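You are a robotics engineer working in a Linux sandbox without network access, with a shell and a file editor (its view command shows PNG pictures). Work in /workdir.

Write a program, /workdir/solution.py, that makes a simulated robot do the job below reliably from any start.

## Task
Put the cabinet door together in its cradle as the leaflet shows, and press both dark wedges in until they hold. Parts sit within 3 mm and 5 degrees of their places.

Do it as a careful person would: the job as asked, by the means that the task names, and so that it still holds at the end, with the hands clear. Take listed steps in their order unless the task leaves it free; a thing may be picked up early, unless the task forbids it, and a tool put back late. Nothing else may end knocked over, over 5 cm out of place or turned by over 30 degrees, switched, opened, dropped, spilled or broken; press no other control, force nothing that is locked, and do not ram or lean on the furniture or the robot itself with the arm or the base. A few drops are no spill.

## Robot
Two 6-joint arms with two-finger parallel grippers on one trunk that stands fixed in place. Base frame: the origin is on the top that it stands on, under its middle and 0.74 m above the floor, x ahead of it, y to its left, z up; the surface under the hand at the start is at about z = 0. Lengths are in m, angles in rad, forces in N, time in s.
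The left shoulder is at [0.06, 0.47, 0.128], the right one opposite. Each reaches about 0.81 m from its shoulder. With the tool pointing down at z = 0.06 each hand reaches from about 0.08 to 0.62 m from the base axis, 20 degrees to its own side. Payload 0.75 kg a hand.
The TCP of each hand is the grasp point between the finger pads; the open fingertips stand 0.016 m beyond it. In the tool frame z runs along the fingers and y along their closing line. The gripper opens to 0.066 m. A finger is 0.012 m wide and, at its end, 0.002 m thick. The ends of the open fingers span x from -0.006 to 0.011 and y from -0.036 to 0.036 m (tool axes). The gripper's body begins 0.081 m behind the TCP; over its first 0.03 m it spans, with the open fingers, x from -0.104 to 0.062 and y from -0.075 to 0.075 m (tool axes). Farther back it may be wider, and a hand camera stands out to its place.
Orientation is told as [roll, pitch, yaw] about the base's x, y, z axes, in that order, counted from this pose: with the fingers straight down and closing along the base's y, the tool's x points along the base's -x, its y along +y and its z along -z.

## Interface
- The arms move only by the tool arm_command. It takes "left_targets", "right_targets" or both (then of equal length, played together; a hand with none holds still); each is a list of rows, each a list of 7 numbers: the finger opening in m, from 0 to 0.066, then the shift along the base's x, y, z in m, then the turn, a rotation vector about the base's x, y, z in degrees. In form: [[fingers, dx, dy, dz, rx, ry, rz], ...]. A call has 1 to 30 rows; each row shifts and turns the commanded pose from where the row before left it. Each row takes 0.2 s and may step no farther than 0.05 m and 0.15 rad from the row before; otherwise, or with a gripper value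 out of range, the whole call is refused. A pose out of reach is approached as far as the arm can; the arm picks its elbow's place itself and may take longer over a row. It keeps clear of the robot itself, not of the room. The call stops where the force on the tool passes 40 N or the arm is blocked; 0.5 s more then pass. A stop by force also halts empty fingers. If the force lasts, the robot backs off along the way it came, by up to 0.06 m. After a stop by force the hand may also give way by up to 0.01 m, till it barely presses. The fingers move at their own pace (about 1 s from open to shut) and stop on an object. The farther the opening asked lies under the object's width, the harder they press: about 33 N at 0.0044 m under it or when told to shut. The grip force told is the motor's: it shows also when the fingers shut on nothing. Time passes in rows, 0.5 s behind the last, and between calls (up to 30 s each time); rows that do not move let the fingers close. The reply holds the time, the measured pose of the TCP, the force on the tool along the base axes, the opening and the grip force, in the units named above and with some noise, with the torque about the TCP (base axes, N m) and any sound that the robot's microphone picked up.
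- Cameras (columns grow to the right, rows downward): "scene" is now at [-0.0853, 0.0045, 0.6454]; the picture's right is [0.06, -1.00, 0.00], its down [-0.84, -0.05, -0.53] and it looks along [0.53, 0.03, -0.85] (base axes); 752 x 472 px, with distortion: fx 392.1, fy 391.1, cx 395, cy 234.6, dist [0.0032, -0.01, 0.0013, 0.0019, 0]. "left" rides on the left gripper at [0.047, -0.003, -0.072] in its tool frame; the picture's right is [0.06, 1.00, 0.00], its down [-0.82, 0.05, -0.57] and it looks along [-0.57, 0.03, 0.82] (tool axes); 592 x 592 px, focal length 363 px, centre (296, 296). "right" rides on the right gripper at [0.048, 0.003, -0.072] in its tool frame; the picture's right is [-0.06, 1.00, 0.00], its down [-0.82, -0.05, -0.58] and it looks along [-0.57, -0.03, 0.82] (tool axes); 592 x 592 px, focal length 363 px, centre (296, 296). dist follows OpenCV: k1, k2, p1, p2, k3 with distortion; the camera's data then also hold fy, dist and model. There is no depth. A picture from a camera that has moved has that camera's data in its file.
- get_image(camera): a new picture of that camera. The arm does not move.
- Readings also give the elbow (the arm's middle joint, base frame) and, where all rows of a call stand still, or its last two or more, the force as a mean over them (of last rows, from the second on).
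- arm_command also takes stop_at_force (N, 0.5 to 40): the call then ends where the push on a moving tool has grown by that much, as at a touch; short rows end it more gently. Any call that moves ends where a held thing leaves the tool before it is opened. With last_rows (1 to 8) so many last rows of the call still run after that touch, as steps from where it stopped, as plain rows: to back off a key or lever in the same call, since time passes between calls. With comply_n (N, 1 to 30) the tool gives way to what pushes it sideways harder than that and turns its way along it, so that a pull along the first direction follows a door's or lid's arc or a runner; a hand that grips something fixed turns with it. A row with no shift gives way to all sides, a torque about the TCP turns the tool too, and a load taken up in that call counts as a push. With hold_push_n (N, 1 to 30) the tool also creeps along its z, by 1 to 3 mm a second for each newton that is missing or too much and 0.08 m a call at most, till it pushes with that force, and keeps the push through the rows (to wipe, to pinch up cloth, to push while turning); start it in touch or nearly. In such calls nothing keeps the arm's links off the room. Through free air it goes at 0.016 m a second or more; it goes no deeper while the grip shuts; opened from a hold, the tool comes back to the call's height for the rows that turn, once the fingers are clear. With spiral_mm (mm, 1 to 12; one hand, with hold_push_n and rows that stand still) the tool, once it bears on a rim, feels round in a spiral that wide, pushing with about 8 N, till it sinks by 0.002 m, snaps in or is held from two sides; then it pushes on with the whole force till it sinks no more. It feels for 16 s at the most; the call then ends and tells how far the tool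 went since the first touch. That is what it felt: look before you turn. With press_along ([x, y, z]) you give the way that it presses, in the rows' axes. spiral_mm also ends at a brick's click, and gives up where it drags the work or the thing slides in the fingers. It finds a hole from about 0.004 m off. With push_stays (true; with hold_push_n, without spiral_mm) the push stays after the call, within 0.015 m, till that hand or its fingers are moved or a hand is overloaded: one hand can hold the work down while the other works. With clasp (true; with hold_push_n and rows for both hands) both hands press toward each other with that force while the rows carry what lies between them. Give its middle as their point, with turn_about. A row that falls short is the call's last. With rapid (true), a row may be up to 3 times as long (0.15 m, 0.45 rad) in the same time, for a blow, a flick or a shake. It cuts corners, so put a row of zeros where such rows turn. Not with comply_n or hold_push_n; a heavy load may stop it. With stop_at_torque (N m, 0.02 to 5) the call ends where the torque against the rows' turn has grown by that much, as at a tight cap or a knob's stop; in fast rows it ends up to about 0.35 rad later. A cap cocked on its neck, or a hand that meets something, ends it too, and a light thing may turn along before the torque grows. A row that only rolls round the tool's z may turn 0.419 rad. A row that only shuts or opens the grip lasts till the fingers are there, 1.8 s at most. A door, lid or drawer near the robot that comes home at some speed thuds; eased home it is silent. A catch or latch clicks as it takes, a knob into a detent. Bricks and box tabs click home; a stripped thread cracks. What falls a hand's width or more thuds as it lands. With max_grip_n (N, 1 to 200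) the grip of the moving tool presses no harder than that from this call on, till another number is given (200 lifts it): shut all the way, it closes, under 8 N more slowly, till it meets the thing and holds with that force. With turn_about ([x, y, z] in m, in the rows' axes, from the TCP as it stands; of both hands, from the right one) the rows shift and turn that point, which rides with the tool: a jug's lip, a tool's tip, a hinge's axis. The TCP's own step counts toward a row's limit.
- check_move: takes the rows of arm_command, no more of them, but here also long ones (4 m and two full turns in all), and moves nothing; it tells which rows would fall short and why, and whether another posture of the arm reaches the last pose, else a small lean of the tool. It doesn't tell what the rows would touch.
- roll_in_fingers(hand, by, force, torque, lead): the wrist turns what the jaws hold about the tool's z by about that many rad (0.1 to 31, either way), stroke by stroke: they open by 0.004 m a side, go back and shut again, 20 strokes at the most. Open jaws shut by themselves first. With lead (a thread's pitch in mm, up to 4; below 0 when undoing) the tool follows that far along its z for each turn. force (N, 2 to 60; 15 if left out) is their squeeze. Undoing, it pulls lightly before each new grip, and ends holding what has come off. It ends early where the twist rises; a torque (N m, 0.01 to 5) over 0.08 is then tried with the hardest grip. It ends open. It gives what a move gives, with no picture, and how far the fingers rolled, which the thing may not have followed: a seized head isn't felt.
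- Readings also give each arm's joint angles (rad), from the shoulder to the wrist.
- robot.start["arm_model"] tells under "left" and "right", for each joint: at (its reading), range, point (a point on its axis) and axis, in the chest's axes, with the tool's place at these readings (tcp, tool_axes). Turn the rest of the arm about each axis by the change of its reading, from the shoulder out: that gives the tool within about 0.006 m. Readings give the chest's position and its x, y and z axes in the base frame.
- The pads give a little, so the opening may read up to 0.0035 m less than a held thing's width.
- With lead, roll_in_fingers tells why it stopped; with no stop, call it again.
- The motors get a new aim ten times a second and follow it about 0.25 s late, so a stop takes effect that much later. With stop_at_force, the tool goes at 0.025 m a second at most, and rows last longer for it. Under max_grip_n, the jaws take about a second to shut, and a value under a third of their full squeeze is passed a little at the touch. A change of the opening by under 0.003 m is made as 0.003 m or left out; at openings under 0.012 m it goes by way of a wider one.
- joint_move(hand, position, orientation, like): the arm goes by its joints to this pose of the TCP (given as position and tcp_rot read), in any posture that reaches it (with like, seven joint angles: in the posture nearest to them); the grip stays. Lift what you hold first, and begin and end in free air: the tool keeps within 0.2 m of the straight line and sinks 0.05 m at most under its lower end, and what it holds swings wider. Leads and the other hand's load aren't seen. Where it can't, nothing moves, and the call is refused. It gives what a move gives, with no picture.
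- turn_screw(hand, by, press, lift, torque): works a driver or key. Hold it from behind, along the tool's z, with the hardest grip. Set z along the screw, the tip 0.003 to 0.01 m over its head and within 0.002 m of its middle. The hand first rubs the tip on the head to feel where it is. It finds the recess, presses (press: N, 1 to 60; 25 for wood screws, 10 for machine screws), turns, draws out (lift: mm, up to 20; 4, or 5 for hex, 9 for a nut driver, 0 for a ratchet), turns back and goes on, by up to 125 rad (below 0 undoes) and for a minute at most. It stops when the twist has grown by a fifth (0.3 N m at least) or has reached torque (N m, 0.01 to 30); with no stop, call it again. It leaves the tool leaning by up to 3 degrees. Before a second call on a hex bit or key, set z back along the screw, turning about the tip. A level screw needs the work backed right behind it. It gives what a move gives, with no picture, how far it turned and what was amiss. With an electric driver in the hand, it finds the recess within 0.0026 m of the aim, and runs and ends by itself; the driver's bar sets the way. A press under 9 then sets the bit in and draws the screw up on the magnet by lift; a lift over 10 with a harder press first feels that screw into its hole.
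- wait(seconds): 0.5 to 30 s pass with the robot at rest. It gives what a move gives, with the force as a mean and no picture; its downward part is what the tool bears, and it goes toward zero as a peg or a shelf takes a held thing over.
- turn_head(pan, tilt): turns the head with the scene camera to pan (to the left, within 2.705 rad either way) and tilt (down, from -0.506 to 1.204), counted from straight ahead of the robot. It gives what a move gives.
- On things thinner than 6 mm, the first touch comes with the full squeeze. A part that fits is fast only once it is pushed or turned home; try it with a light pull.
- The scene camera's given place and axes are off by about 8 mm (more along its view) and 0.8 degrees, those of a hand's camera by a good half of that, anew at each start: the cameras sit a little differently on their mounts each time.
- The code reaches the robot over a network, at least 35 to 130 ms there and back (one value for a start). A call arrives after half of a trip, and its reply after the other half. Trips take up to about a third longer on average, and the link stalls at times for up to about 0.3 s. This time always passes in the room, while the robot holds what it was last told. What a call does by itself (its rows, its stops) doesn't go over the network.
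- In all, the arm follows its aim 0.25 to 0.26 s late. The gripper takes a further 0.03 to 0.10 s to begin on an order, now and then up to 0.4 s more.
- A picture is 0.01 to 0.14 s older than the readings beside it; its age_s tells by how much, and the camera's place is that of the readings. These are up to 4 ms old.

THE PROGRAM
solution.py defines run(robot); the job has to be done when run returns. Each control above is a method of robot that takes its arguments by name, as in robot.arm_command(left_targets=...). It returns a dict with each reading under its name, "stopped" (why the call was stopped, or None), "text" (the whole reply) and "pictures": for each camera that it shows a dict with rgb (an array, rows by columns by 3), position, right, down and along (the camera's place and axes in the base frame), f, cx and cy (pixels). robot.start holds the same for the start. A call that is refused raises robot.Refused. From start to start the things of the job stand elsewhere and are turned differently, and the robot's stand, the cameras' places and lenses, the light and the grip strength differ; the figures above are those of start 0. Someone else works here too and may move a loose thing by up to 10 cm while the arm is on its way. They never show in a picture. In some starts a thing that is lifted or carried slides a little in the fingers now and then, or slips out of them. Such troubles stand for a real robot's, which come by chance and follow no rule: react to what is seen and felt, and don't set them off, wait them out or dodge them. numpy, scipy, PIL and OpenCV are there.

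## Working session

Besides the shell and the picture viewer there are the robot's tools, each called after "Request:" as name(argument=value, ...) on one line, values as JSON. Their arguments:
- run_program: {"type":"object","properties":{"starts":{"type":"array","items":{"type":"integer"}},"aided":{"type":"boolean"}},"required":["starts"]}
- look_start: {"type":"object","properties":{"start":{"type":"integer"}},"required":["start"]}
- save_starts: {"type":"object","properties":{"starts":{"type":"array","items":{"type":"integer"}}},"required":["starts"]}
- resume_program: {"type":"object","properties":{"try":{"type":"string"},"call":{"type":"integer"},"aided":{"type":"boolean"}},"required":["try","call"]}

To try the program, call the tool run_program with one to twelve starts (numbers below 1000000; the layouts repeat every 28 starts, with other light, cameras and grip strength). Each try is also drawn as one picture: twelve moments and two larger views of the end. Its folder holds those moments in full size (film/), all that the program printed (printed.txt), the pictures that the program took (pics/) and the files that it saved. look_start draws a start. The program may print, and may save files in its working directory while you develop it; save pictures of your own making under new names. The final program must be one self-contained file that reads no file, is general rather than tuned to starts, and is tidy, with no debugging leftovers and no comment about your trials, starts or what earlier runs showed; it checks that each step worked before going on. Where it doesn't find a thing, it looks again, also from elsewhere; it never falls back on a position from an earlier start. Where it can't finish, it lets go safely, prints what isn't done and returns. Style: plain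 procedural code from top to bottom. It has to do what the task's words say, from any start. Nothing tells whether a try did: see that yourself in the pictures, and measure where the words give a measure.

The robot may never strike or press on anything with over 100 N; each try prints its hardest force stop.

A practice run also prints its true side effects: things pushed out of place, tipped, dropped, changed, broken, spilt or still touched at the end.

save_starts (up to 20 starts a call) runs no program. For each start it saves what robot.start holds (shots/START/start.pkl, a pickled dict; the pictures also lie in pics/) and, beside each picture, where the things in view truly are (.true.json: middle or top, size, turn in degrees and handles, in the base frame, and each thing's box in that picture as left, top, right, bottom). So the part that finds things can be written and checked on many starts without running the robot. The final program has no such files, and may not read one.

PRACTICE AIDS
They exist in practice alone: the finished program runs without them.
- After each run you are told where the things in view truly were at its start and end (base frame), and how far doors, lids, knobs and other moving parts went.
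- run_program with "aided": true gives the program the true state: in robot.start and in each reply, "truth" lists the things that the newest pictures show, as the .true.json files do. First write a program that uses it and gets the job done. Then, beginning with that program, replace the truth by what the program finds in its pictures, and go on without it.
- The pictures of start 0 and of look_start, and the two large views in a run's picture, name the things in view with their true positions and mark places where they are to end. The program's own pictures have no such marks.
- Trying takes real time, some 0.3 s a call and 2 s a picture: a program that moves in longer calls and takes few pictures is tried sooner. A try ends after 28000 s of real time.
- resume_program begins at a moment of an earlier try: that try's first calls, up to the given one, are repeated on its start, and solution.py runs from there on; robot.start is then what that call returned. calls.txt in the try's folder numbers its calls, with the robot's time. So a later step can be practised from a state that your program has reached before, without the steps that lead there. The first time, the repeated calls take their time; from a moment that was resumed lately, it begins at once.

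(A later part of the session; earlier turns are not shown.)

View /workdir/v/a.png

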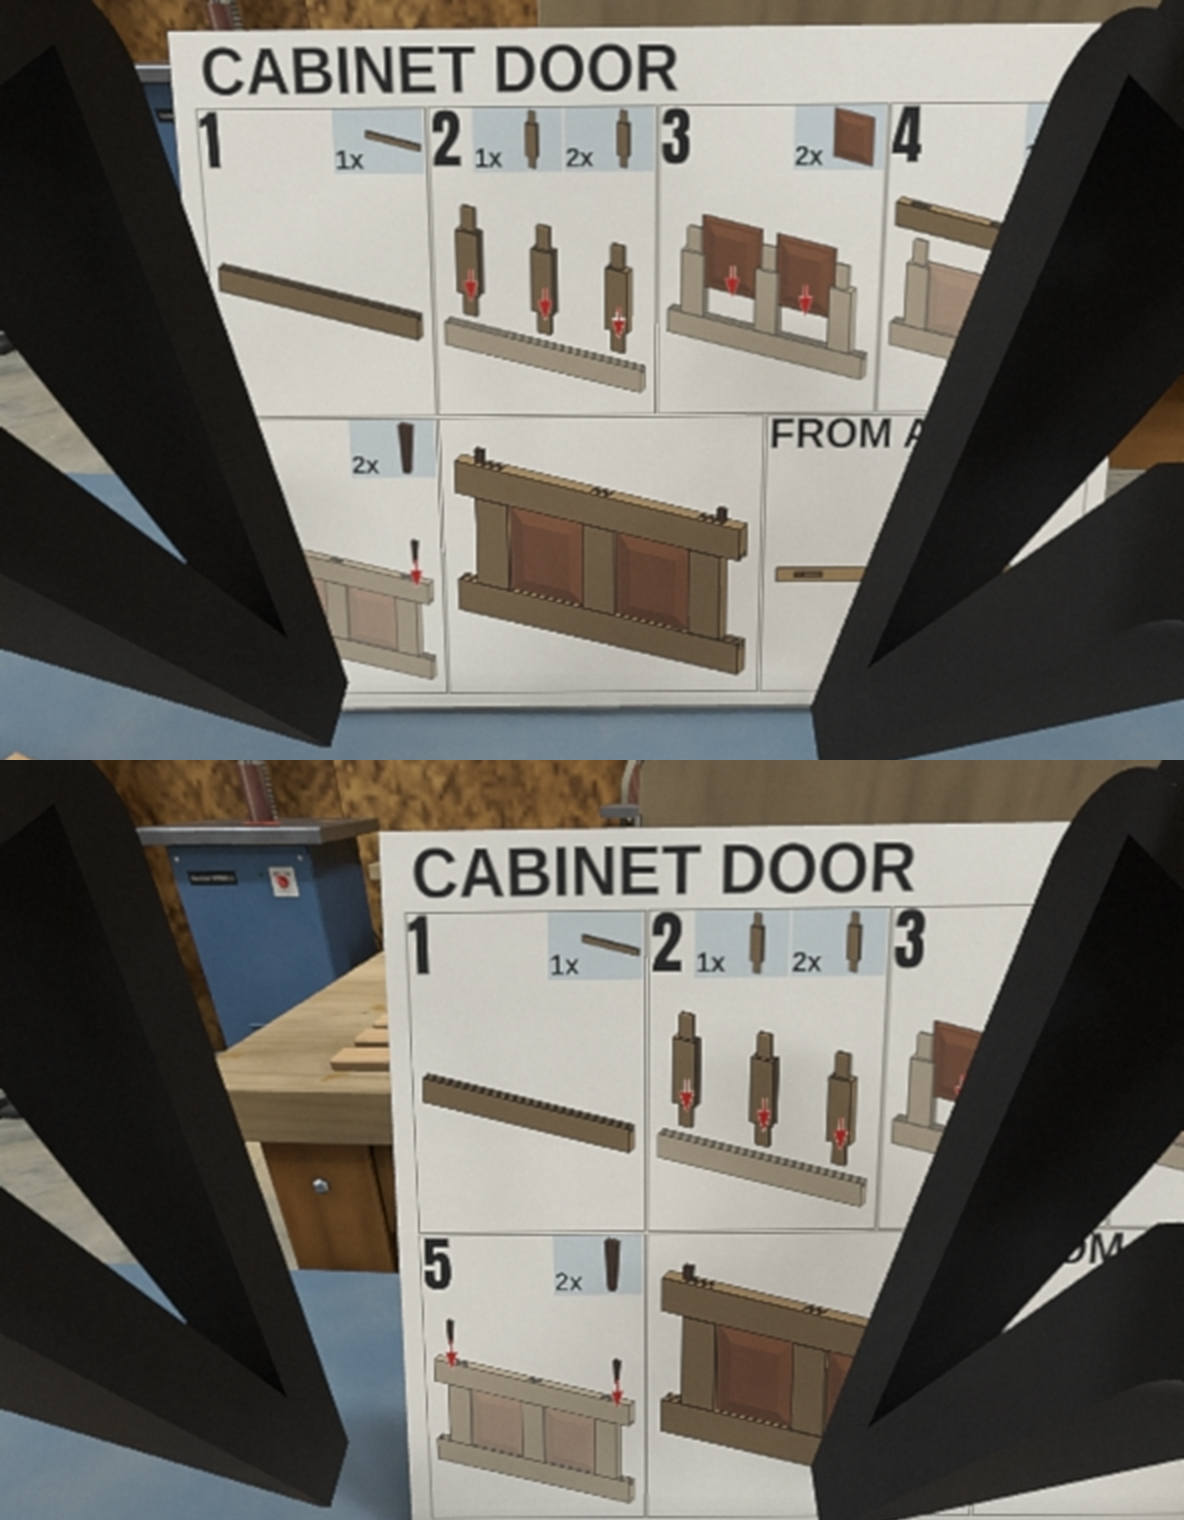

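View /workdir/v/b.png

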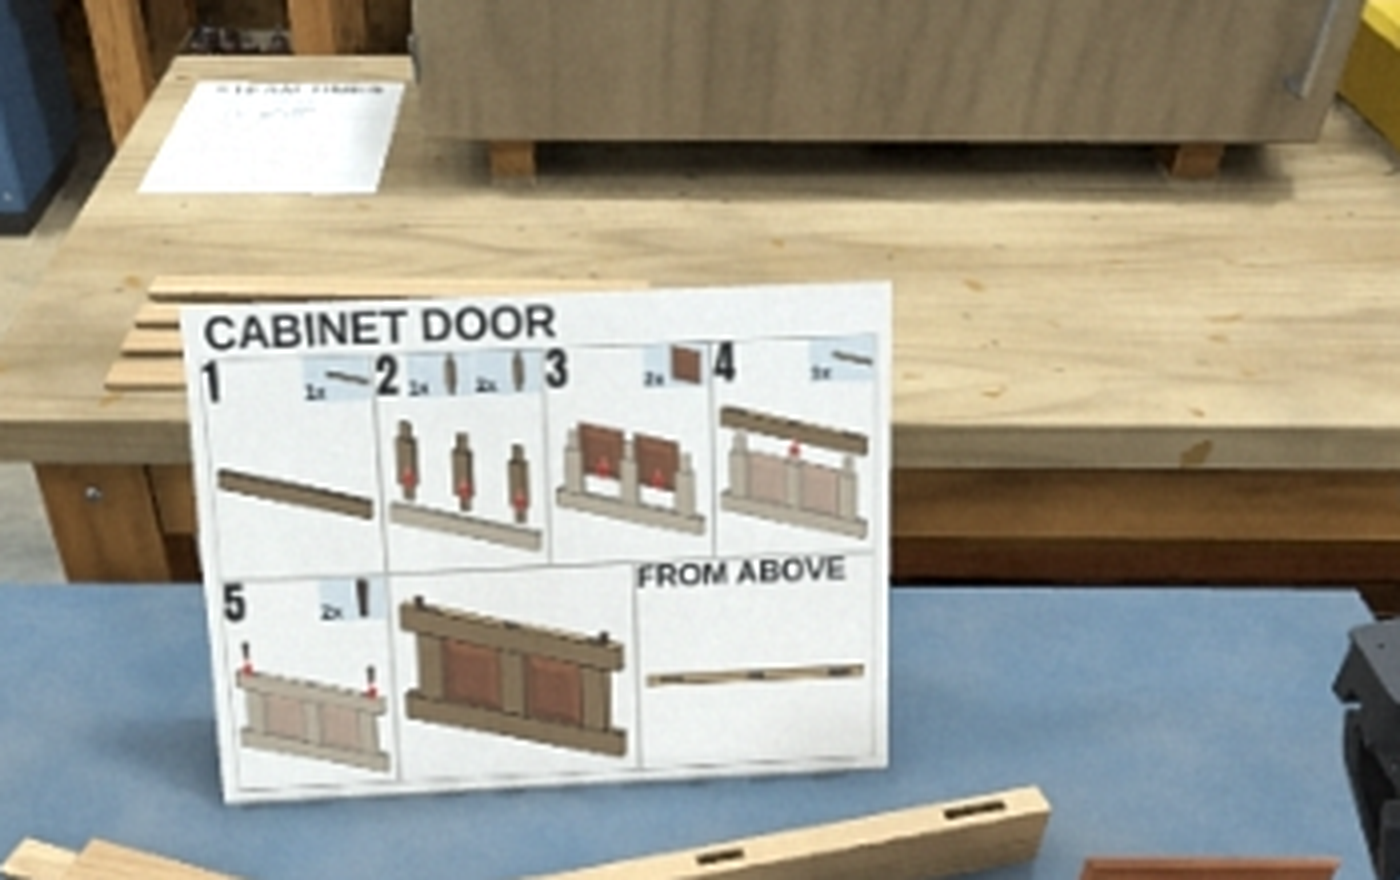

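View /workdir/runs/004_start1/film.png

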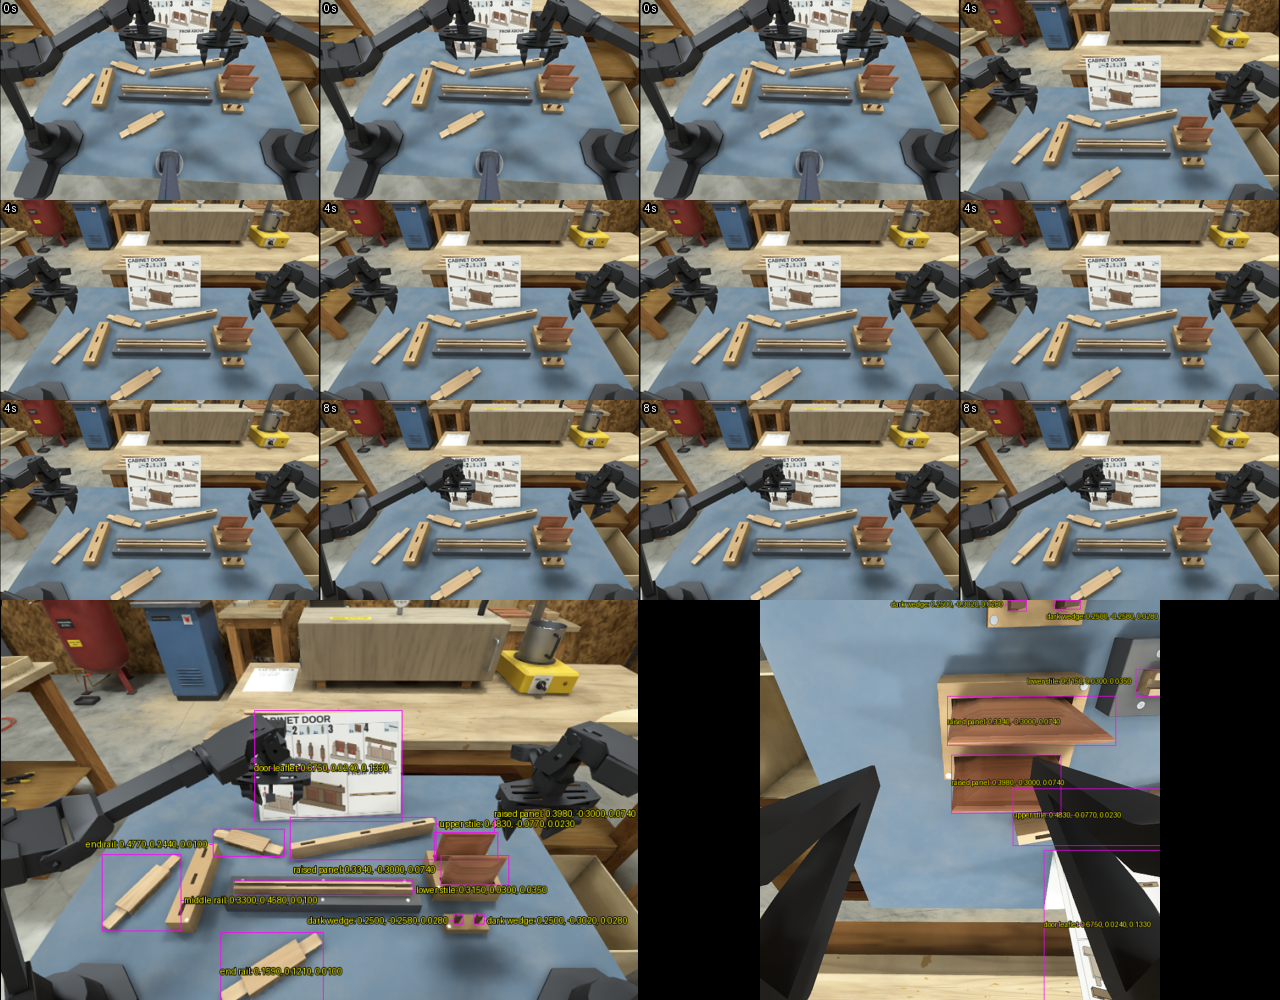

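```bash
cd /workdir; mkdir -p dev; cat > dev/xlib.py <<'EOF'
import numpy as np, pickle, cv2
from scipy.spatial.transform import Rotation as Rot
np.set_printoptions(precision=4,suppress=True,linewidth=200)
DOWN=np.diag([-1.,1.,-1.])
def rv(v): return Rot.from_rotvec(v).as_matrix()
def logr(R): return Rot.from_matrix(R).as_rotvec()
def pose(R,p):
    T=np.eye(4);T[:3,:3]=R;T[:3,3]=p;return T
def inv(T): return pose(T[:3,:3].T,-T[:3,:3].T@T[:3,3])
def tcp(r,h): return pose(Rot.from_euler('xyz',r[h+'_tcp_rot']).as_matrix()@DOWN,r[h+'_position'])
def rpy(R): return Rot.from_matrix(R@DOWN).as_euler('xyz')
def campose(p): 
    u,_,vt=np.linalg.svd(np.array([p['right'],p['down'],p['along']]).T)
    return pose(u@vt,p['position'])
def unit(v): v=np.array(v,float);return v/np.linalg.norm(v)
class X:
    def __init__(s,robot):
        s.robot=robot;s.r=robot.start;s.log=[];s.w={h:s.r[h+'_width'] for h in('left','right')}
        s.mount={}
        for h in('left','right'):
            p=s.r['pictures'].get(h) or robot.get_image(camera=h)['pictures'][h]
            s.mount[h]=inv(tcp(s.r,h))@campose(p)
    def call(s,name,**k):
        r=getattr(s.robot,name)(**k)
        if 'left_position' in r: s.r=r
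        if r['stopped']: print('STOP',name,r['stopped'])
        return r
    def jm(s,h,T,**k):
        try: s.call('joint_move',hand=h,position=[float(a) for a in T[:3,3]],orientation=[float(a) for a in rpy(T[:3,:3])],**k);return True
        except s.robot.Refused as e: print('refused',h,T[:3,3],e);return False
    def rel(s,h,d=(0,0,0),w=(0,0,0),g=None,step=0.03,astep=0.12,hold=0,**k):
        if g is not None: s.w[h]=g
        n=max(1,int(np.ceil(max(np.linalg.norm(d)/step,np.linalg.norm(w)/astep))))
        rows=[[s.w[h]]+list(np.array(d,float)/n)+list(np.degrees(w)/n)]*n+[[s.w[h],0,0,0,0,0,0]]*hold
        for i in range(0,len(rows),30):
            r=s.call('arm_command',**{h+'_targets':[[float(a) for a in x] for x in rows[i:i+30]]},**k)
            if r['stopped']:break
        return r
    def go(s,h,T,**k):
        C=tcp(s.r,h); return s.rel(h,T[:3,3]-C[:3,3],logr(T[:3,:3]@C[:3,:3].T),**k)
    def shot(s,c,tag=''):
        r=s.robot.get_image(camera=c);p=dict(r['pictures'][c]);p['cam']=c;p['tag']=tag;p['truth']=r.get('truth')
        p['r']={k:v for k,v in s.r.items() if k not in('pictures','truth','text')}
        s.log.append(p);return p
    def view(s,h,eye,at,down,tag='',**k):
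        z=unit(np.array(at)-eye);x=unit(np.cross(down,z));y=np.cross(z,x)
        T=pose(np.array([x,y,z]).T,eye)@inv(s.mount[h])
        if s.jm(h,T,**k):
            s.call('wait',seconds=0.5);s.shot(h,tag)
    def show(s,h,tag=''):
        r=s.r;print(tag,r['clock'],h,r[h+'_position'],r[h+'_tcp_rot'],'F',r[h+'_contact_force'],r[h+'_torque'],'w',r[h+'_width'],r[h+'_grip_force'],'q',r[h+'_joint angles'])
    def save(s): pickle.dump(s.log,open('log.pkl','wb'))
def down(x,y,z,yaw=0,pitch=0,roll=0): return pose(Rot.from_euler('xyz',[roll,pitch,yaw]).as_matrix()@DOWN,[x,y,z])
EOF
cat > dev/e1.py <<'EOF'
def run(robot):
    x=X(robot)
    print(x.mount)
    x.jm('right',down(0.3,-0.5,0.28))
    # lower stile from above, picture-down = -y
    for y in (0.18,0.03):
        x.view('left',[0.315,y,0.20],[0.315,y,0.05],[0,-1,0],'stile top %.2f'%y);x.show('left')
    x.view('left',[0.315,0.18,0.16],[0.315,0.18,0.05],[1,0,0],'stile top close');x.show('left')
    x.view('left',[0.315,0.25,0.17],[0.315,0.17,0.05],[0,-1,0],'stile end');x.show('left')
    x.view('left',[0.22,0.15,0.20],[0.315,0.15,0.05],[1,0,0],'stile side');x.show('left')
    x.view('left',[0.25,0.03,0.30],[0.315,0.03,0.05],[1,0,0],'cradle');x.show('left')
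    x.view('left',[0.159,0.121,0.20],[0.159,0.121,0.0],[1,0.5,0],'rail');x.show('left')
    x.view('left',[0.30,0.34,0.27],[0.315,0.34,0.0],[0,-1,0],'rack');x.show('left')
    x.view('left',[0.30,0.40,0.24],[0.315,0.34,0.0],[1,0,0],'rack');x.show('left')
    x.view('left',[0.40,0.05,0.22],[0.45,0.04,0.0],[1,0,0],'upper');x.show('left')
    x.jm('left',down(0.3,0.4,0.28))
    x.view('right',[0.315,-0.12,0.20],[0.315,-0.12,0.05],[0,1,0],'stile top r');x.show('right')
    x.view('right',[0.24,-0.28,0.28],[0.33,-0.28,0.05],[1,0,0],'panel');x.show('right')
    x.view('right',[0.16,-0.28,0.15],[0.25,-0.28,0.04],[1,0,0],'wedge');x.show('right')
    x.view('right',[0.24,-0.40,0.15],[0.25,-0.28,0.04],[0,1,0],'wedge');x.show('right')
    x.view('right',[0.36,-0.48,0.25],[0.36,-0.3,0.1],[0,1,0],'panel side');x.show('right')
    x.view('right',[0.334,-0.32,0.27],[0.334,-0.3,0.1],[0,1,0],'panel top');x.show('right')
    x.save()
EOF
cat dev/xlib.py dev/e1.py > solution.py
```

```text
(no output)
```

Request:
run_program(starts=[1], aided=true)

```text
start 1: the program ran to its end; ended at 45 s after 46 calls; force stops 1, the hardest at 40 N; side effects: none; picture: runs/005_start1/film.png
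truly, at the start (base frame, m): upper stile middle [0.483, -0.077, 0.023], turned 104.0 degrees; end rail middle [0.159, 0.121, 0.01], turned 34.0 degrees; middle rail middle [0.33, 0.458, 0.01], turned 66.0 degrees; end rail middle [0.477, 0.244, 0.01], turned 161.0 degrees; raised panel middle [0.334, -0.3, 0.074], turned -90.0 degrees; raised panel middle [0.398, -0.3, 0.074], turned -90.0 degrees; dark wedge middle [0.25, -0.258, 0.028], turned -90.0 degrees; dark wedge middle [0.25, -0.302, 0.028], turned -90.0 degrees; lower stile middle [0.315, 0.03, 0.035], turned -90.0 degrees; door leaflet middle [0.675, 0.024, 0.133], turned -85.0 degrees
truly, at the end (base frame, m): upper stile middle [0.483, -0.077, 0.023], turned 104.0 degrees; end rail middle [0.159, 0.121, 0.01], turned 34.0 degrees; middle rail middle [0.33, 0.458, 0.01], turned 66.0 degrees; end rail middle [0.477, 0.244, 0.01], turned 161.0 degrees; raised panel middle [0.332, -0.299, 0.074], turned -90.0 degrees; raised panel middle [0.398, -0.3, 0.074], turned -90.0 degrees; dark wedge middle [0.25, -0.258, 0.028], turned -90.0 degrees; dark wedge middle [0.25, -0.302, 0.028], turned -90.0 degrees; lower stile middle [0.315, 0.03, 0.035], turned -90.0 degrees
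.599]
 7.7 left [0.3123, 0.1796, 0.0713] [-0.032, 0.616, -0.075] F [0.7, -1.0, 4.1] [0.13, 0.01, -0.15] w 0.066 0.1 q [0.672, 0.51, 0.0, 1.497, 0.36, 1.644, 0.539]
 10.7 left [0.3134, 0.2063, 0.0885] [-0.017, 0.042, -1.623] F [1.0, -1.0, -0.2] [0.02, 0.02, 0.02] w 0.066 0.0 q [0.815, 0.145, 0.0, 1.866, -0.021, 1.171, -0.799]
 13.8 left [0.2633, 0.1536, 0.1187] [0.019, 0.058, -0.059] F [-0.9, 1.6, -0.3] [0.0, -0.02, -0.09] w 0.066 0.1 q [0.981, 0.147, 0.0, 1.759, 0.037, 1.288, 0.909]
 17.0 left [0.2722, 0.0313, 0.2082] [0.0, 0.365, -0.051] F [-3.0, 4.2, -1.5] [-0.01, -0.06, -0.01] w 0.066 0.0 q [1.0, 0.672, 0.0, 0.667, 0.326, 2.0, 1.056]
 20.4 left [0.1561, 0.12, 0.1052] [-0.011, 0.613, 0.4] F [1.2, -2.1, 0.1] [0.03, 0.0, -0.01] w 0.066 0.0 q [0.986, 0.147, 0.0, 1.939, 0.642, 1.246, 1.117]
 23.7 left [0.3014, 0.3416, 0.1755] [0.002, 0.63, -1.621] F [0.0, -0.2, -1.8] [-0.05, -0.01, -0.02] w 0.066 0.0 q [0.808, -0.016, 0.0, 1.899, -0.449, 1.709, -0.773]
 26.4 left [0.3008, 0.3779, 0.1539] [-0.313, 0.524, -0.22] F [-1.5, 0.5, 0.0] [0.01, -0.04, -0.04] w 0.066 0.0 q [0.15, 0.038, 0.0, 1.897, 0.283, 1.742, -0.014]
refused left [0.4171 0.045  0.1365] it found no way there; nothing moved
 26.4 left [0.3008, 0.3779, 0.1539] [-0.313, 0.524, -0.22] F [-1.5, 0.5, 0.0] [0.01, -0.04, -0.04] w 0.066 0.0 q [0.15, 0.038, 0.0, 1.897, 0.283, 1.742, -0.014]
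 31.0 right [0.3125, -0.1243, 0.1074] [0.061, 0.623, 1.655] F [-1.8, -4.0, -0.3] [0.05, -0.03, -0.03] w 0.066 0.2 q [1.066, 0.674, 0.0, 1.084, -0.295, 1.939, -0.595]
 33.8 right [0.269, -0.279, 0.1931] [0.0, 0.258, 0.07] F [2.4, 1.0, -0.1] [-0.04, 0.0, 0.03] w 0.066 0.1 q [0.642, -0.103, 0.0, 1.829, 0.14, 1.634, 0.565]
 36.4 right [0.2118, -0.2815, 0.0783] [-0.012, -0.058, 0.059] F [1.2, 1.3, 0.4] [-0.02, 0.03, -0.02] w 0.066 0.0 q [0.937, -0.262, 0.0, 2.377, -0.061, 1.0, 0.909]
 39.9 right [0.2435, -0.3394, 0.0867] [-0.089, -0.197, 1.651] F [1.7, 2.3, 0.6] [-0.04, 0.04, -0.08] w 0.066 0.0 q [0.492, -0.433, 0.0, 2.503, 0.18, 0.918, -1.25]
STOP joint_move stopped (right hand): the force on the tool passed its limit at 40 N (the readings are from after the stop); the commanded pose is now the measured one
 42.6 right [0.305, -0.3694, 0.1491] [0.098, -0.258, 1.712] F [2.6, 0.7, 1.6] [0.0, 0.0, 0.0] w 0.0601 0.2 q [0.194, -0.225, 0.0, 2.108, 0.267, 1.353, -1.602]
 45.2 right [0.3322, -0.3146, 0.1787] [0.057, 0.496, 1.653] F [-2.2, -0.9, -1.4] [0.03, -0.02, -0.01] w 0.0601 0.0 q [0.738, 0.072, 0.0, 1.73, -0.353, 1.696, -0.881]
```

```bash
cd /workdir; ls runs/*5_start1 runs/*5_start1/pics
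```

```text
runs/005_start1:
calls.txt
film
film.png
log.pkl
pics
printed.txt
solution.py

runs/005_start1/pics:
000_left.json
000_left.png
000_right.json
000_right.png
000_scene.json
000_scene.png
004_left.json
004_left.png
009_left.json
009_left.png
013_left.json
013_left.png
016_left.json
016_left.png
020_left.json
020_left.png
023_left.json
023_left.png
027_left.json
027_left.png
030_left.json
030_left.png
036_right.json
036_right.png
040_right.json
040_right.png
043_right.json
043_right.png
047_right.json
047_right.png
050_right.json
050_right.png
054_right.json
054_right.png
```

```bash
cd /workdir; cat > dev/mont.py <<'EOF'
import sys,pickle
from PIL import Image, ImageDraw
def mont(ims,out,cols=3,scale=1.0,labels=None):
    ims=[Image.fromarray(i) if not isinstance(i,Image.Image) else i for i in ims]
    if scale!=1: ims=[i.resize((int(i.width*scale),int(i.height*scale)),Image.LANCZOS) for i in ims]
    w=max(i.width for i in ims);h=max(i.height for i in ims)
    M=Image.new('RGB',(w*min(cols,len(ims)),h*((len(ims)+cols-1)//cols)))
    for k,i in enumerate(ims):
        i=i.copy()
        if labels: ImageDraw.Draw(i).text((4,4),str(labels[k]),fill=(255,255,0))
        M.paste(i,((k%cols)*w,(k//cols)*h))
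    M.save(out)
if __name__=='__main__':
    L=pickle.load(open(sys.argv[1]+'/log.pkl','rb'))
    idx=eval(sys.argv[2]); idx=[i for i in idx if i<len(L)]
    mont([L[i]['rgb'] for i in idx],sys.argv[3],int(sys.argv[4]) if len(sys.argv)>4 else 3,float(sys.argv[5]) if len(sys.argv)>5 else 1,[f"{i} {L[i]['tag']}" for i in idx])
EOF
head -c 1500 runs/005_start1/printed.txt; python3 dev/mont.py runs/005_start1 "range(9)" v/a.png; python3 dev/mont.py runs/005_start1 "range(9,15)" v/b.png
```

```text
{'left': array([[ 0.0576, -0.8168, -0.5741,  0.0476],
       [ 0.9983,  0.0482,  0.0316, -0.0015],
       [ 0.0019, -0.5749,  0.8182, -0.0709],
       [ 0.    ,  0.    ,  0.    ,  1.    ]]), 'right': array([[-0.0609, -0.8168, -0.5737,  0.0472],
       [ 0.9981, -0.0492, -0.0358,  0.0028],
       [ 0.001 , -0.5749,  0.8183, -0.0717],
       [ 0.    ,  0.    ,  0.    ,  1.    ]])}
 4.9 left [0.3142, 0.1824, 0.111] [-0.04, 0.616, -1.634] F [0.5, -0.2, 0.5] [-0.03, -0.01, 0.02] w 0.066 0.1 q [1.007, 0.482, 0.0, 1.401, -0.319, 1.789, -0.599]
refused left [0.3138 0.0318 0.1146] it found no way there; nothing moved
 4.9 left [0.3142, 0.1824, 0.111] [-0.04, 0.616, -1.634] F [0.5, -0.2, 0.5] [-0.03, -0.01, 0.02] w 0.066 0.1 q [1.007, 0.482, 0.0, 1.401, -0.319, 1.789, -0.599]
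 7.7 left [0.3123, 0.1796, 0.0713] [-0.032, 0.616, -0.075] F [0.7, -1.0, 4.1] [0.13, 0.01, -0.15] w 0.066 0.1 q [0.672, 0.51, 0.0, 1.497, 0.36, 1.644, 0.539]
 10.7 left [0.3134, 0.2063, 0.0885] [-0.017, 0.042, -1.623] F [1.0, -1.0, -0.2] [0.02, 0.02, 0.02] w 0.066 0.0 q [0.815, 0.145, 0.0, 1.866, -0.021, 1.171, -0.799]
 13.8 left [0.2633, 0.1536, 0.1187] [0.019, 0.058, -0.059] F [-0.9, 1.6, -0.3] [0.0, -0.02, -0.09] w 0.066 0.1 q [0.981, 0.147, 0.0, 1.759, 0.037, 1.288, 0.909]
 17.0 left [0.2722, 0.0313, 0.2082] [0.0, 0.365, -0.051] F [-3.0, 4.2, -1.5] [-0.01, -0.06, -0.01] w 0.066 0.0 q [1.0, 0.672, 0.0, 0.667, 0.326, 2.0, 1.056]
 20.4 left [0.1561, 0.12, 0.1052] [-0.011, 0.613, 0.4] F [1.2, -2.1, 0.1] [0.03, 0.0
```

View /workdir/v/a.png

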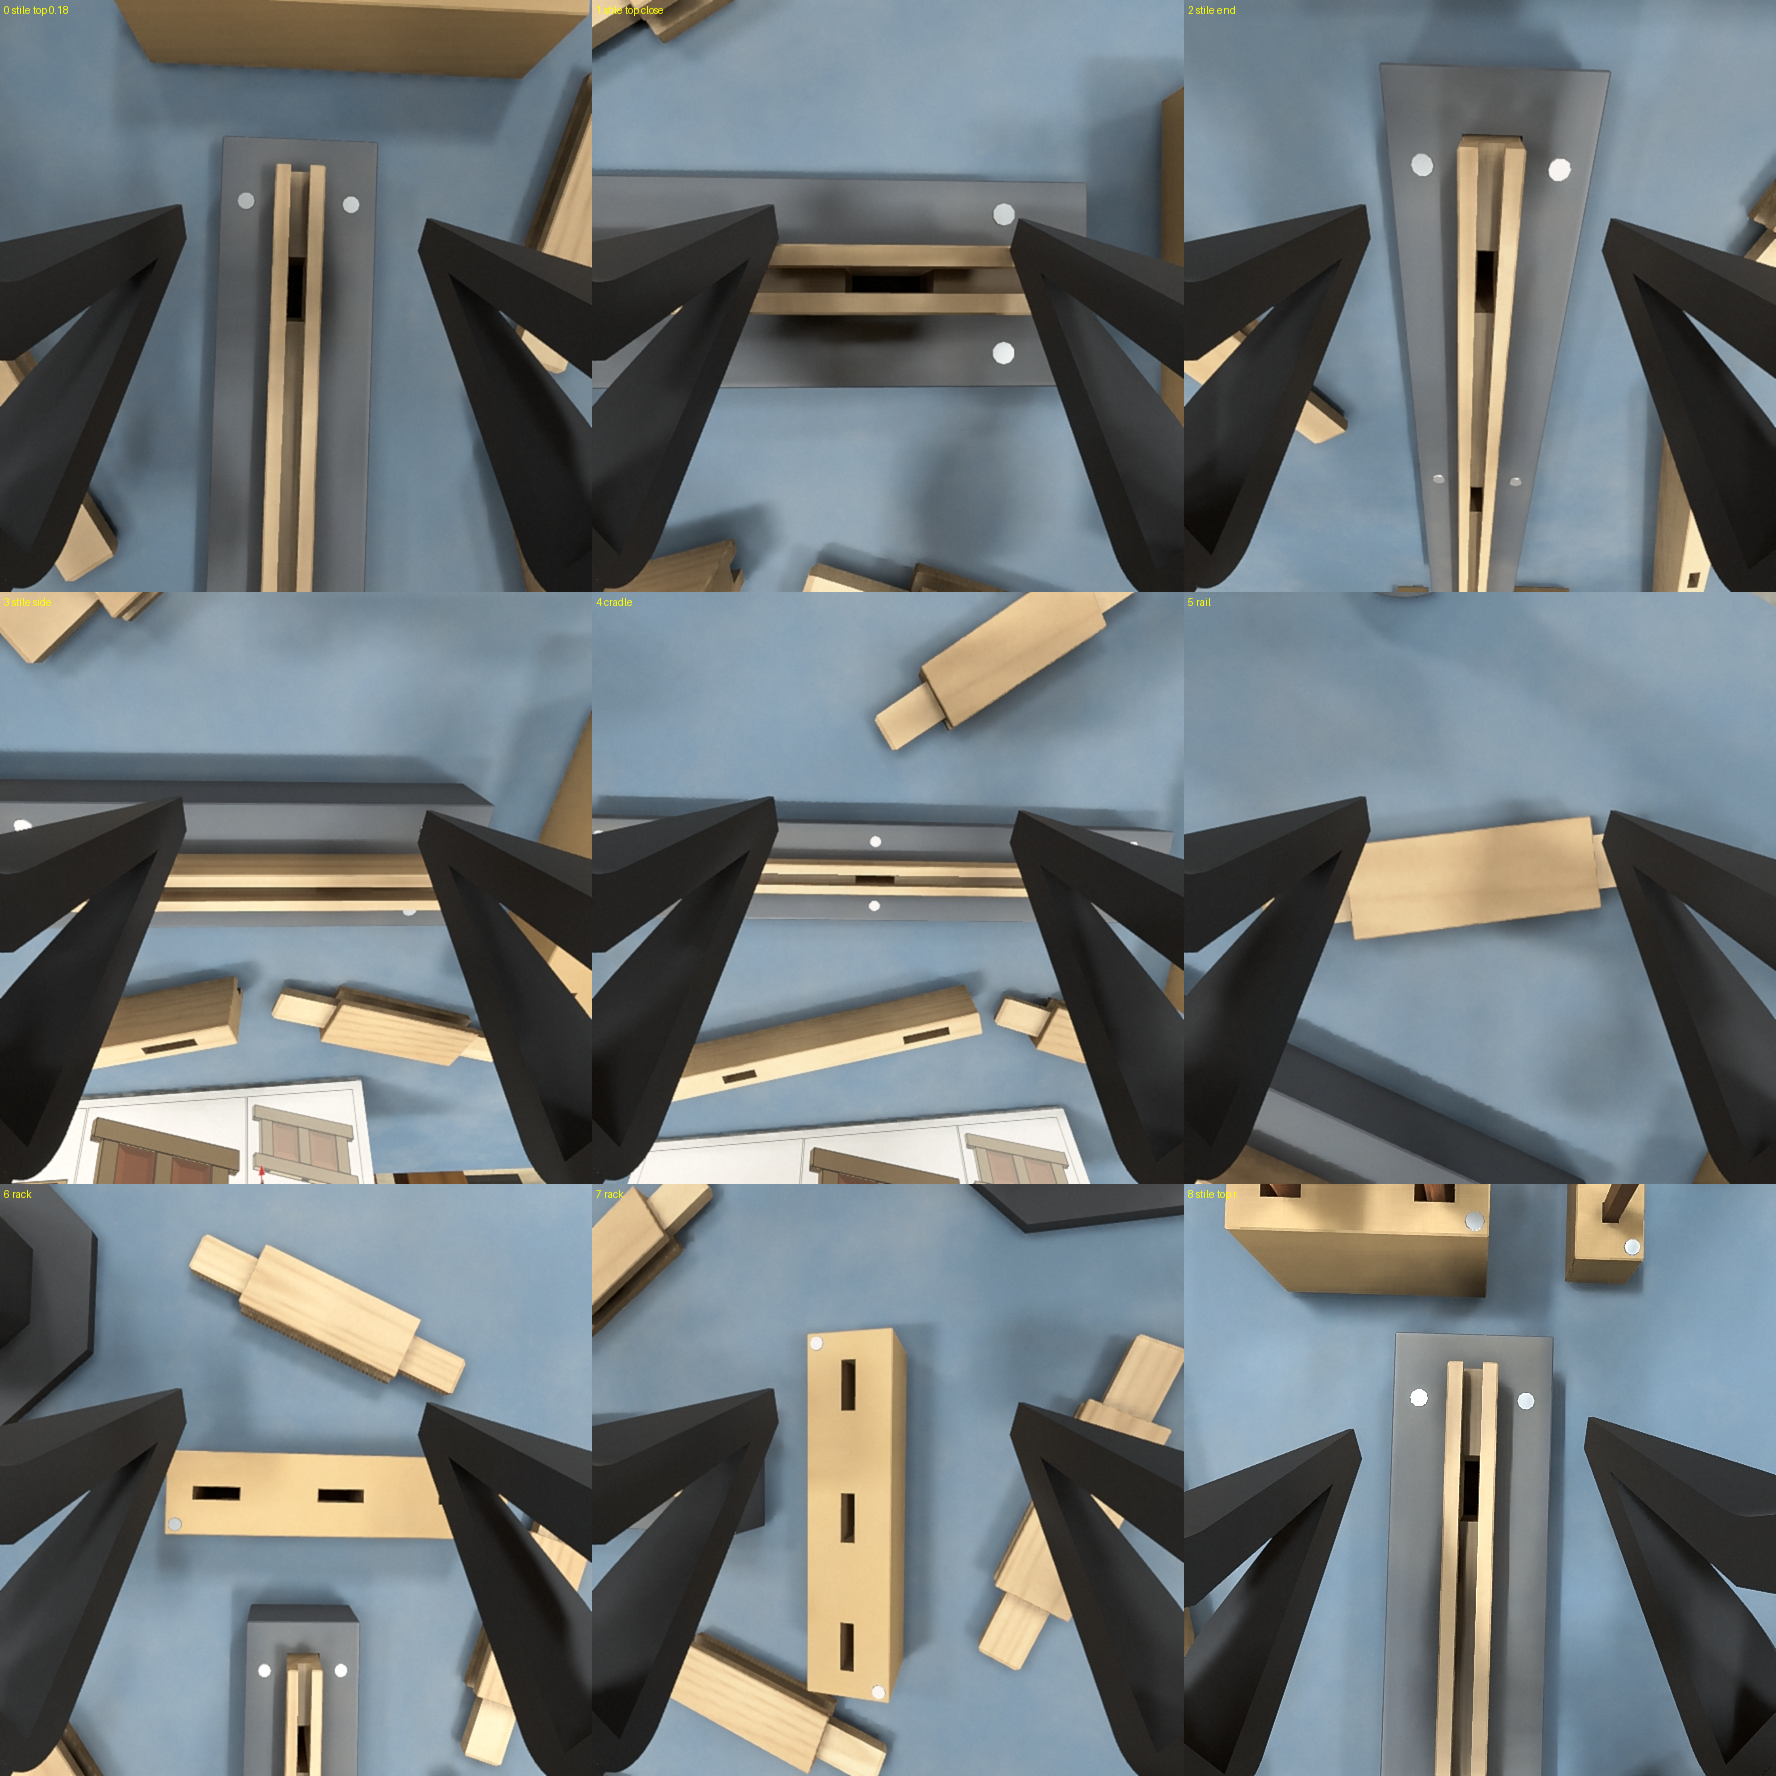

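View /workdir/v/b.png

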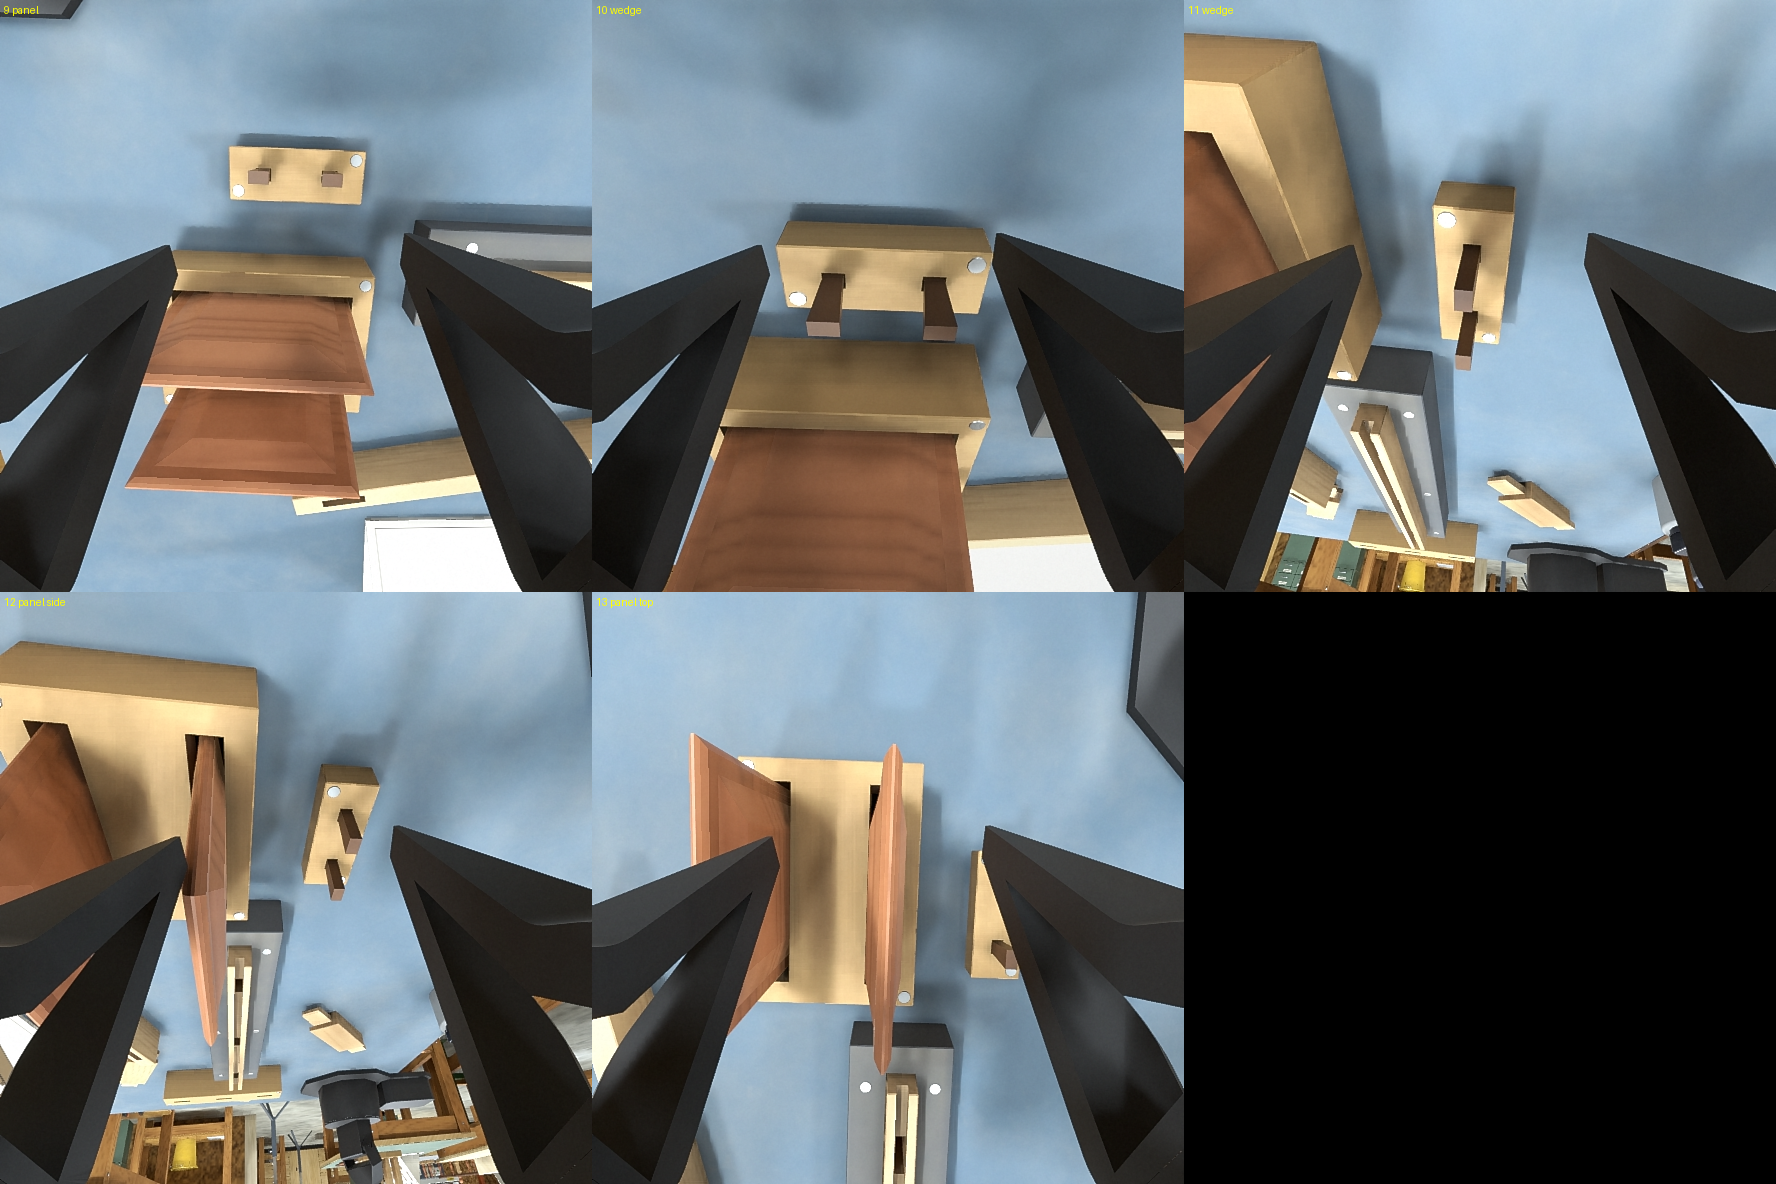

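```bash
cd /workdir; cat > dev/e2.py <<'EOF'
def run(robot):
    x=X(robot)
    x.jm('right',down(0.3,-0.4,0.3))
    yaw=np.radians(-56)
    x.jm('left',down(0.159,0.121,0.12,yaw));x.shot('left','pre');x.show('left')
    x.rel('left',(0,0,-0.07));x.shot('left','pre2');x.show('left')
    x.rel('left',(0,0,-0.05),stop_at_force=6,step=0.005);x.show('left')
    x.rel('left',(0,0,0.003));x.show('left')
    x.rel('left',g=0.0,hold=3);x.shot('left','grip');x.show('left')
    x.rel('left',(0,0,0.15));x.shot('left','lift');x.show('left')
    # rail upright, tool pointing to -y
    Rr=np.array([[0,0,1.],[-1,0,0],[0,-1,0]]).T
    x.jm('left',pose(Rr,[0.25,0.05,0.30]));x.show('left');x.shot('left','upright');x.shot('scene')
    c=np.array(x.r['left_position'])
    x.view('right',c+[0,-0.25,0.0],c,[0,0,1],'face')
    x.view('right',c+[0,-0.15,0.07],c+[0,0,0.07],[0,0,1],'face top')
    x.view('right',c+[0,-0.15,-0.07],c+[0,0,-0.07],[0,0,1],'face bottom')
    x.view('right',c+[0,-0.25,0.0],c,[0,0,1],'face')
    x.rel('left',w=(0,np.pi/2,0));x.shot('right','rolled');x.show('left')
    x.rel('left',w=(0,-np.pi/2,0))
    x.rel('left',w=(np.pi/2,0,0));x.shot('right','end');x.show('left')
    x.view('right',c+[0,-0.23,0.0],c,[0,0,1],'end2')
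    x.view('right',c+[0.05,-0.23,0.03],c+[0,-0.08,0],[0,0,1],'end3')
    x.view('right',c+[0,-0.28,0.0],c,[0,0,1],'end2')
    x.rel('left',w=(0,0,np.pi/2));x.shot('right','edge');x.show('left')
    x.view('right',c+[0.08,-0.15,0.0],c+[0.08,0,0],[0,0,1],'edge close')
    x.view('right',c+[-0.08,-0.15,0.0],c+[-0.08,0,0],[0,0,1],'edge close')
    x.view('right',c+[0,-0.28,0.0],c,[0,0,1],'edge far')
    x.rel('left',w=(0,0,-np.pi));x.shot('right','edge other');x.show('left')
    x.view('right',c+[0.08,-0.15,0.0],c+[0.08,0,0],[0,0,1],'edge close')
    x.save()
EOF
cat dev/xlib.py dev/e2.py > solution.py
```

```text
(no output)
```

Request:
run_program(starts=[1], aided=true)

```text
start 1: the program ran to its end; ended at 58 s after 54 calls; force stops 0; side effects: door rail0 is still touched; picture: runs/006_start1/film.png
truly, at the start (base frame, m): upper stile middle [0.483, -0.077, 0.023], turned 104.0 degrees; end rail middle [0.159, 0.121, 0.01], turned 34.0 degrees; middle rail middle [0.33, 0.458, 0.01], turned 66.0 degrees; end rail middle [0.477, 0.244, 0.01], turned 161.0 degrees; raised panel middle [0.334, -0.3, 0.074], turned -90.0 degrees; raised panel middle [0.398, -0.3, 0.074], turned -90.0 degrees; dark wedge middle [0.25, -0.258, 0.028], turned -90.0 degrees; dark wedge middle [0.25, -0.302, 0.028], turned -90.0 degrees; lower stile middle [0.315, 0.03, 0.035], turned -90.0 degrees; door leaflet middle [0.675, 0.024, 0.133], turned -85.0 degrees
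truly, at the end (base frame, m): upper stile middle [0.483, -0.077, 0.023], turned 104.0 degrees; end rail middle [0.253, 0.047, 0.285], turned 13.0 degrees; middle rail middle [0.33, 0.458, 0.01], turned 66.0 degrees; end rail middle [0.477, 0.244, 0.01], turned 161.0 degrees; raised panel middle [0.334, -0.3, 0.074], turned -90.0 degrees; raised panel middle [0.398, -0.3, 0.074], turned -90.0 degrees; dark wedge middle [0.25, -0.258, 0.028], turned -90.0 degrees; dark wedge middle [0.25, -0.302, 0.028], turned -90.0 degrees; lower stile middle [0.315, 0.03, 0.035], turned -90.0 degrees
 3.2 left [0.1599, 0.122, 0.1113] [0.009, 0.026, -0.965] F [0.4, -2.2, 0.0] [0.0, 0.06, 0.05] w 0.066 0.1 q [1.292, 0.098, 0.0, 1.848, 0.0, 1.223, 0.325]
 4.5 left [0.1597, 0.1223, 0.0489] [0.003, 0.009, -0.965] F [-0.8, -0.1, 0.8] [-0.02, 0.0, 0.02] w 0.066 0.0 q [1.292, 0.18, 0.0, 1.969, 0.0, 1.002, 0.325]
STOP arm_command stopped in row 8 (left hand): the force on the tool changed by as much as was asked; the commanded pose now lies on the row's line, as far along as the tool got
 6.8 left [0.1596, 0.1225, 0.0171] [0.004, 0.005, -0.97] F [-0.3, 0.4, 1.9] [-0.1, 0.13, -0.06] w 0.066 0.1 q [1.292, 0.241, 0.0, 2.009, -0.002, 0.899, 0.323]
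 7.6 left [0.1596, 0.1241, 0.0172] [0.007, 0.014, -0.968] F [-0.4, 1.6, -1.2] [-0.03, 0.05, 0.0] w 0.066 0.1 q [1.292, 0.241, 0.0, 2.009, -0.003, 0.908, 0.325]
 9.8 left [0.159, 0.1246, 0.0175] [0.007, 0.017, -0.969] F [-0.9, 0.7, -0.2] [-0.03, 0.0, -0.01] w 0.0446 27.4 q [1.292, 0.241, 0.0, 2.007, -0.002, 0.915, 0.325]
 11.4 left [0.1598, 0.1217, 0.1612] [0.011, 0.03, -0.969] F [-0.3, 0.1, -3.7] [-0.01, -0.03, 0.03] w 0.0446 27.5 q [1.292, 0.052, 0.0, 1.731, 0.0, 1.388, 0.323]
solution.py:66: UserWarning: Gimbal lock detected. Setting third angle to zero since it is not possible to uniquely determine all angles.
  x.jm('left',pose(Rr,[0.25,0.05,0.30]));x.show('left');x.shot('left','upright');x.shot('scene')
 14.7 left [0.2509, 0.0466, 0.2857] [0.58, 1.536, 2.147] F [2.1, -2.0, -1.2] [0.01, 0.04, -0.05] w 0.0446 27.6 q [0.862, -0.099, 0.0, 2.159, 2.039, 0.82, 0.927]
 28.4 left [0.2514, 0.0479, 0.2868] [1.548, 0.001, -3.138] F [3.0, -1.2, -1.4] [-0.01, -0.04, -0.04] w 0.0446 27.6 q [0.862, -0.103, 0.0, 2.164, 2.053, 0.819, 2.466]
 35.3 left [0.2516, 0.0502, 0.2908] [0.012, -0.016, 1.569] F [-3.0, 4.1, -3.8] [-0.04, 0.01, -0.05] w 0.0446 28.0 q [1.141, 0.483, 0.0, 0.66, 0.005, 2.016, 2.71]
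 43.7 left [0.2525, 0.049, 0.29] [0.004, -0.026, 1.915] F [0.1, -0.1, -0.1] [0.03, -0.02, -0.01] w 0.0446 27.8 q [1.141, 0.499, 0.0, 0.634, 0.002, 2.033, 3.056]
 57.7 left [0.2518, 0.05, 0.2906] [-0.002, 0.03, -1.218] F [-1.6, 4.7, -3.6] [-0.02, -0.01, 0.0] w 0.0468 28.4 q [1.141, 0.501, 0.0, 0.63, 0.0, 2.042, -0.077]
refused right [ 0.3307 -0.0176  0.2832] it found no way there; nothing moved
```

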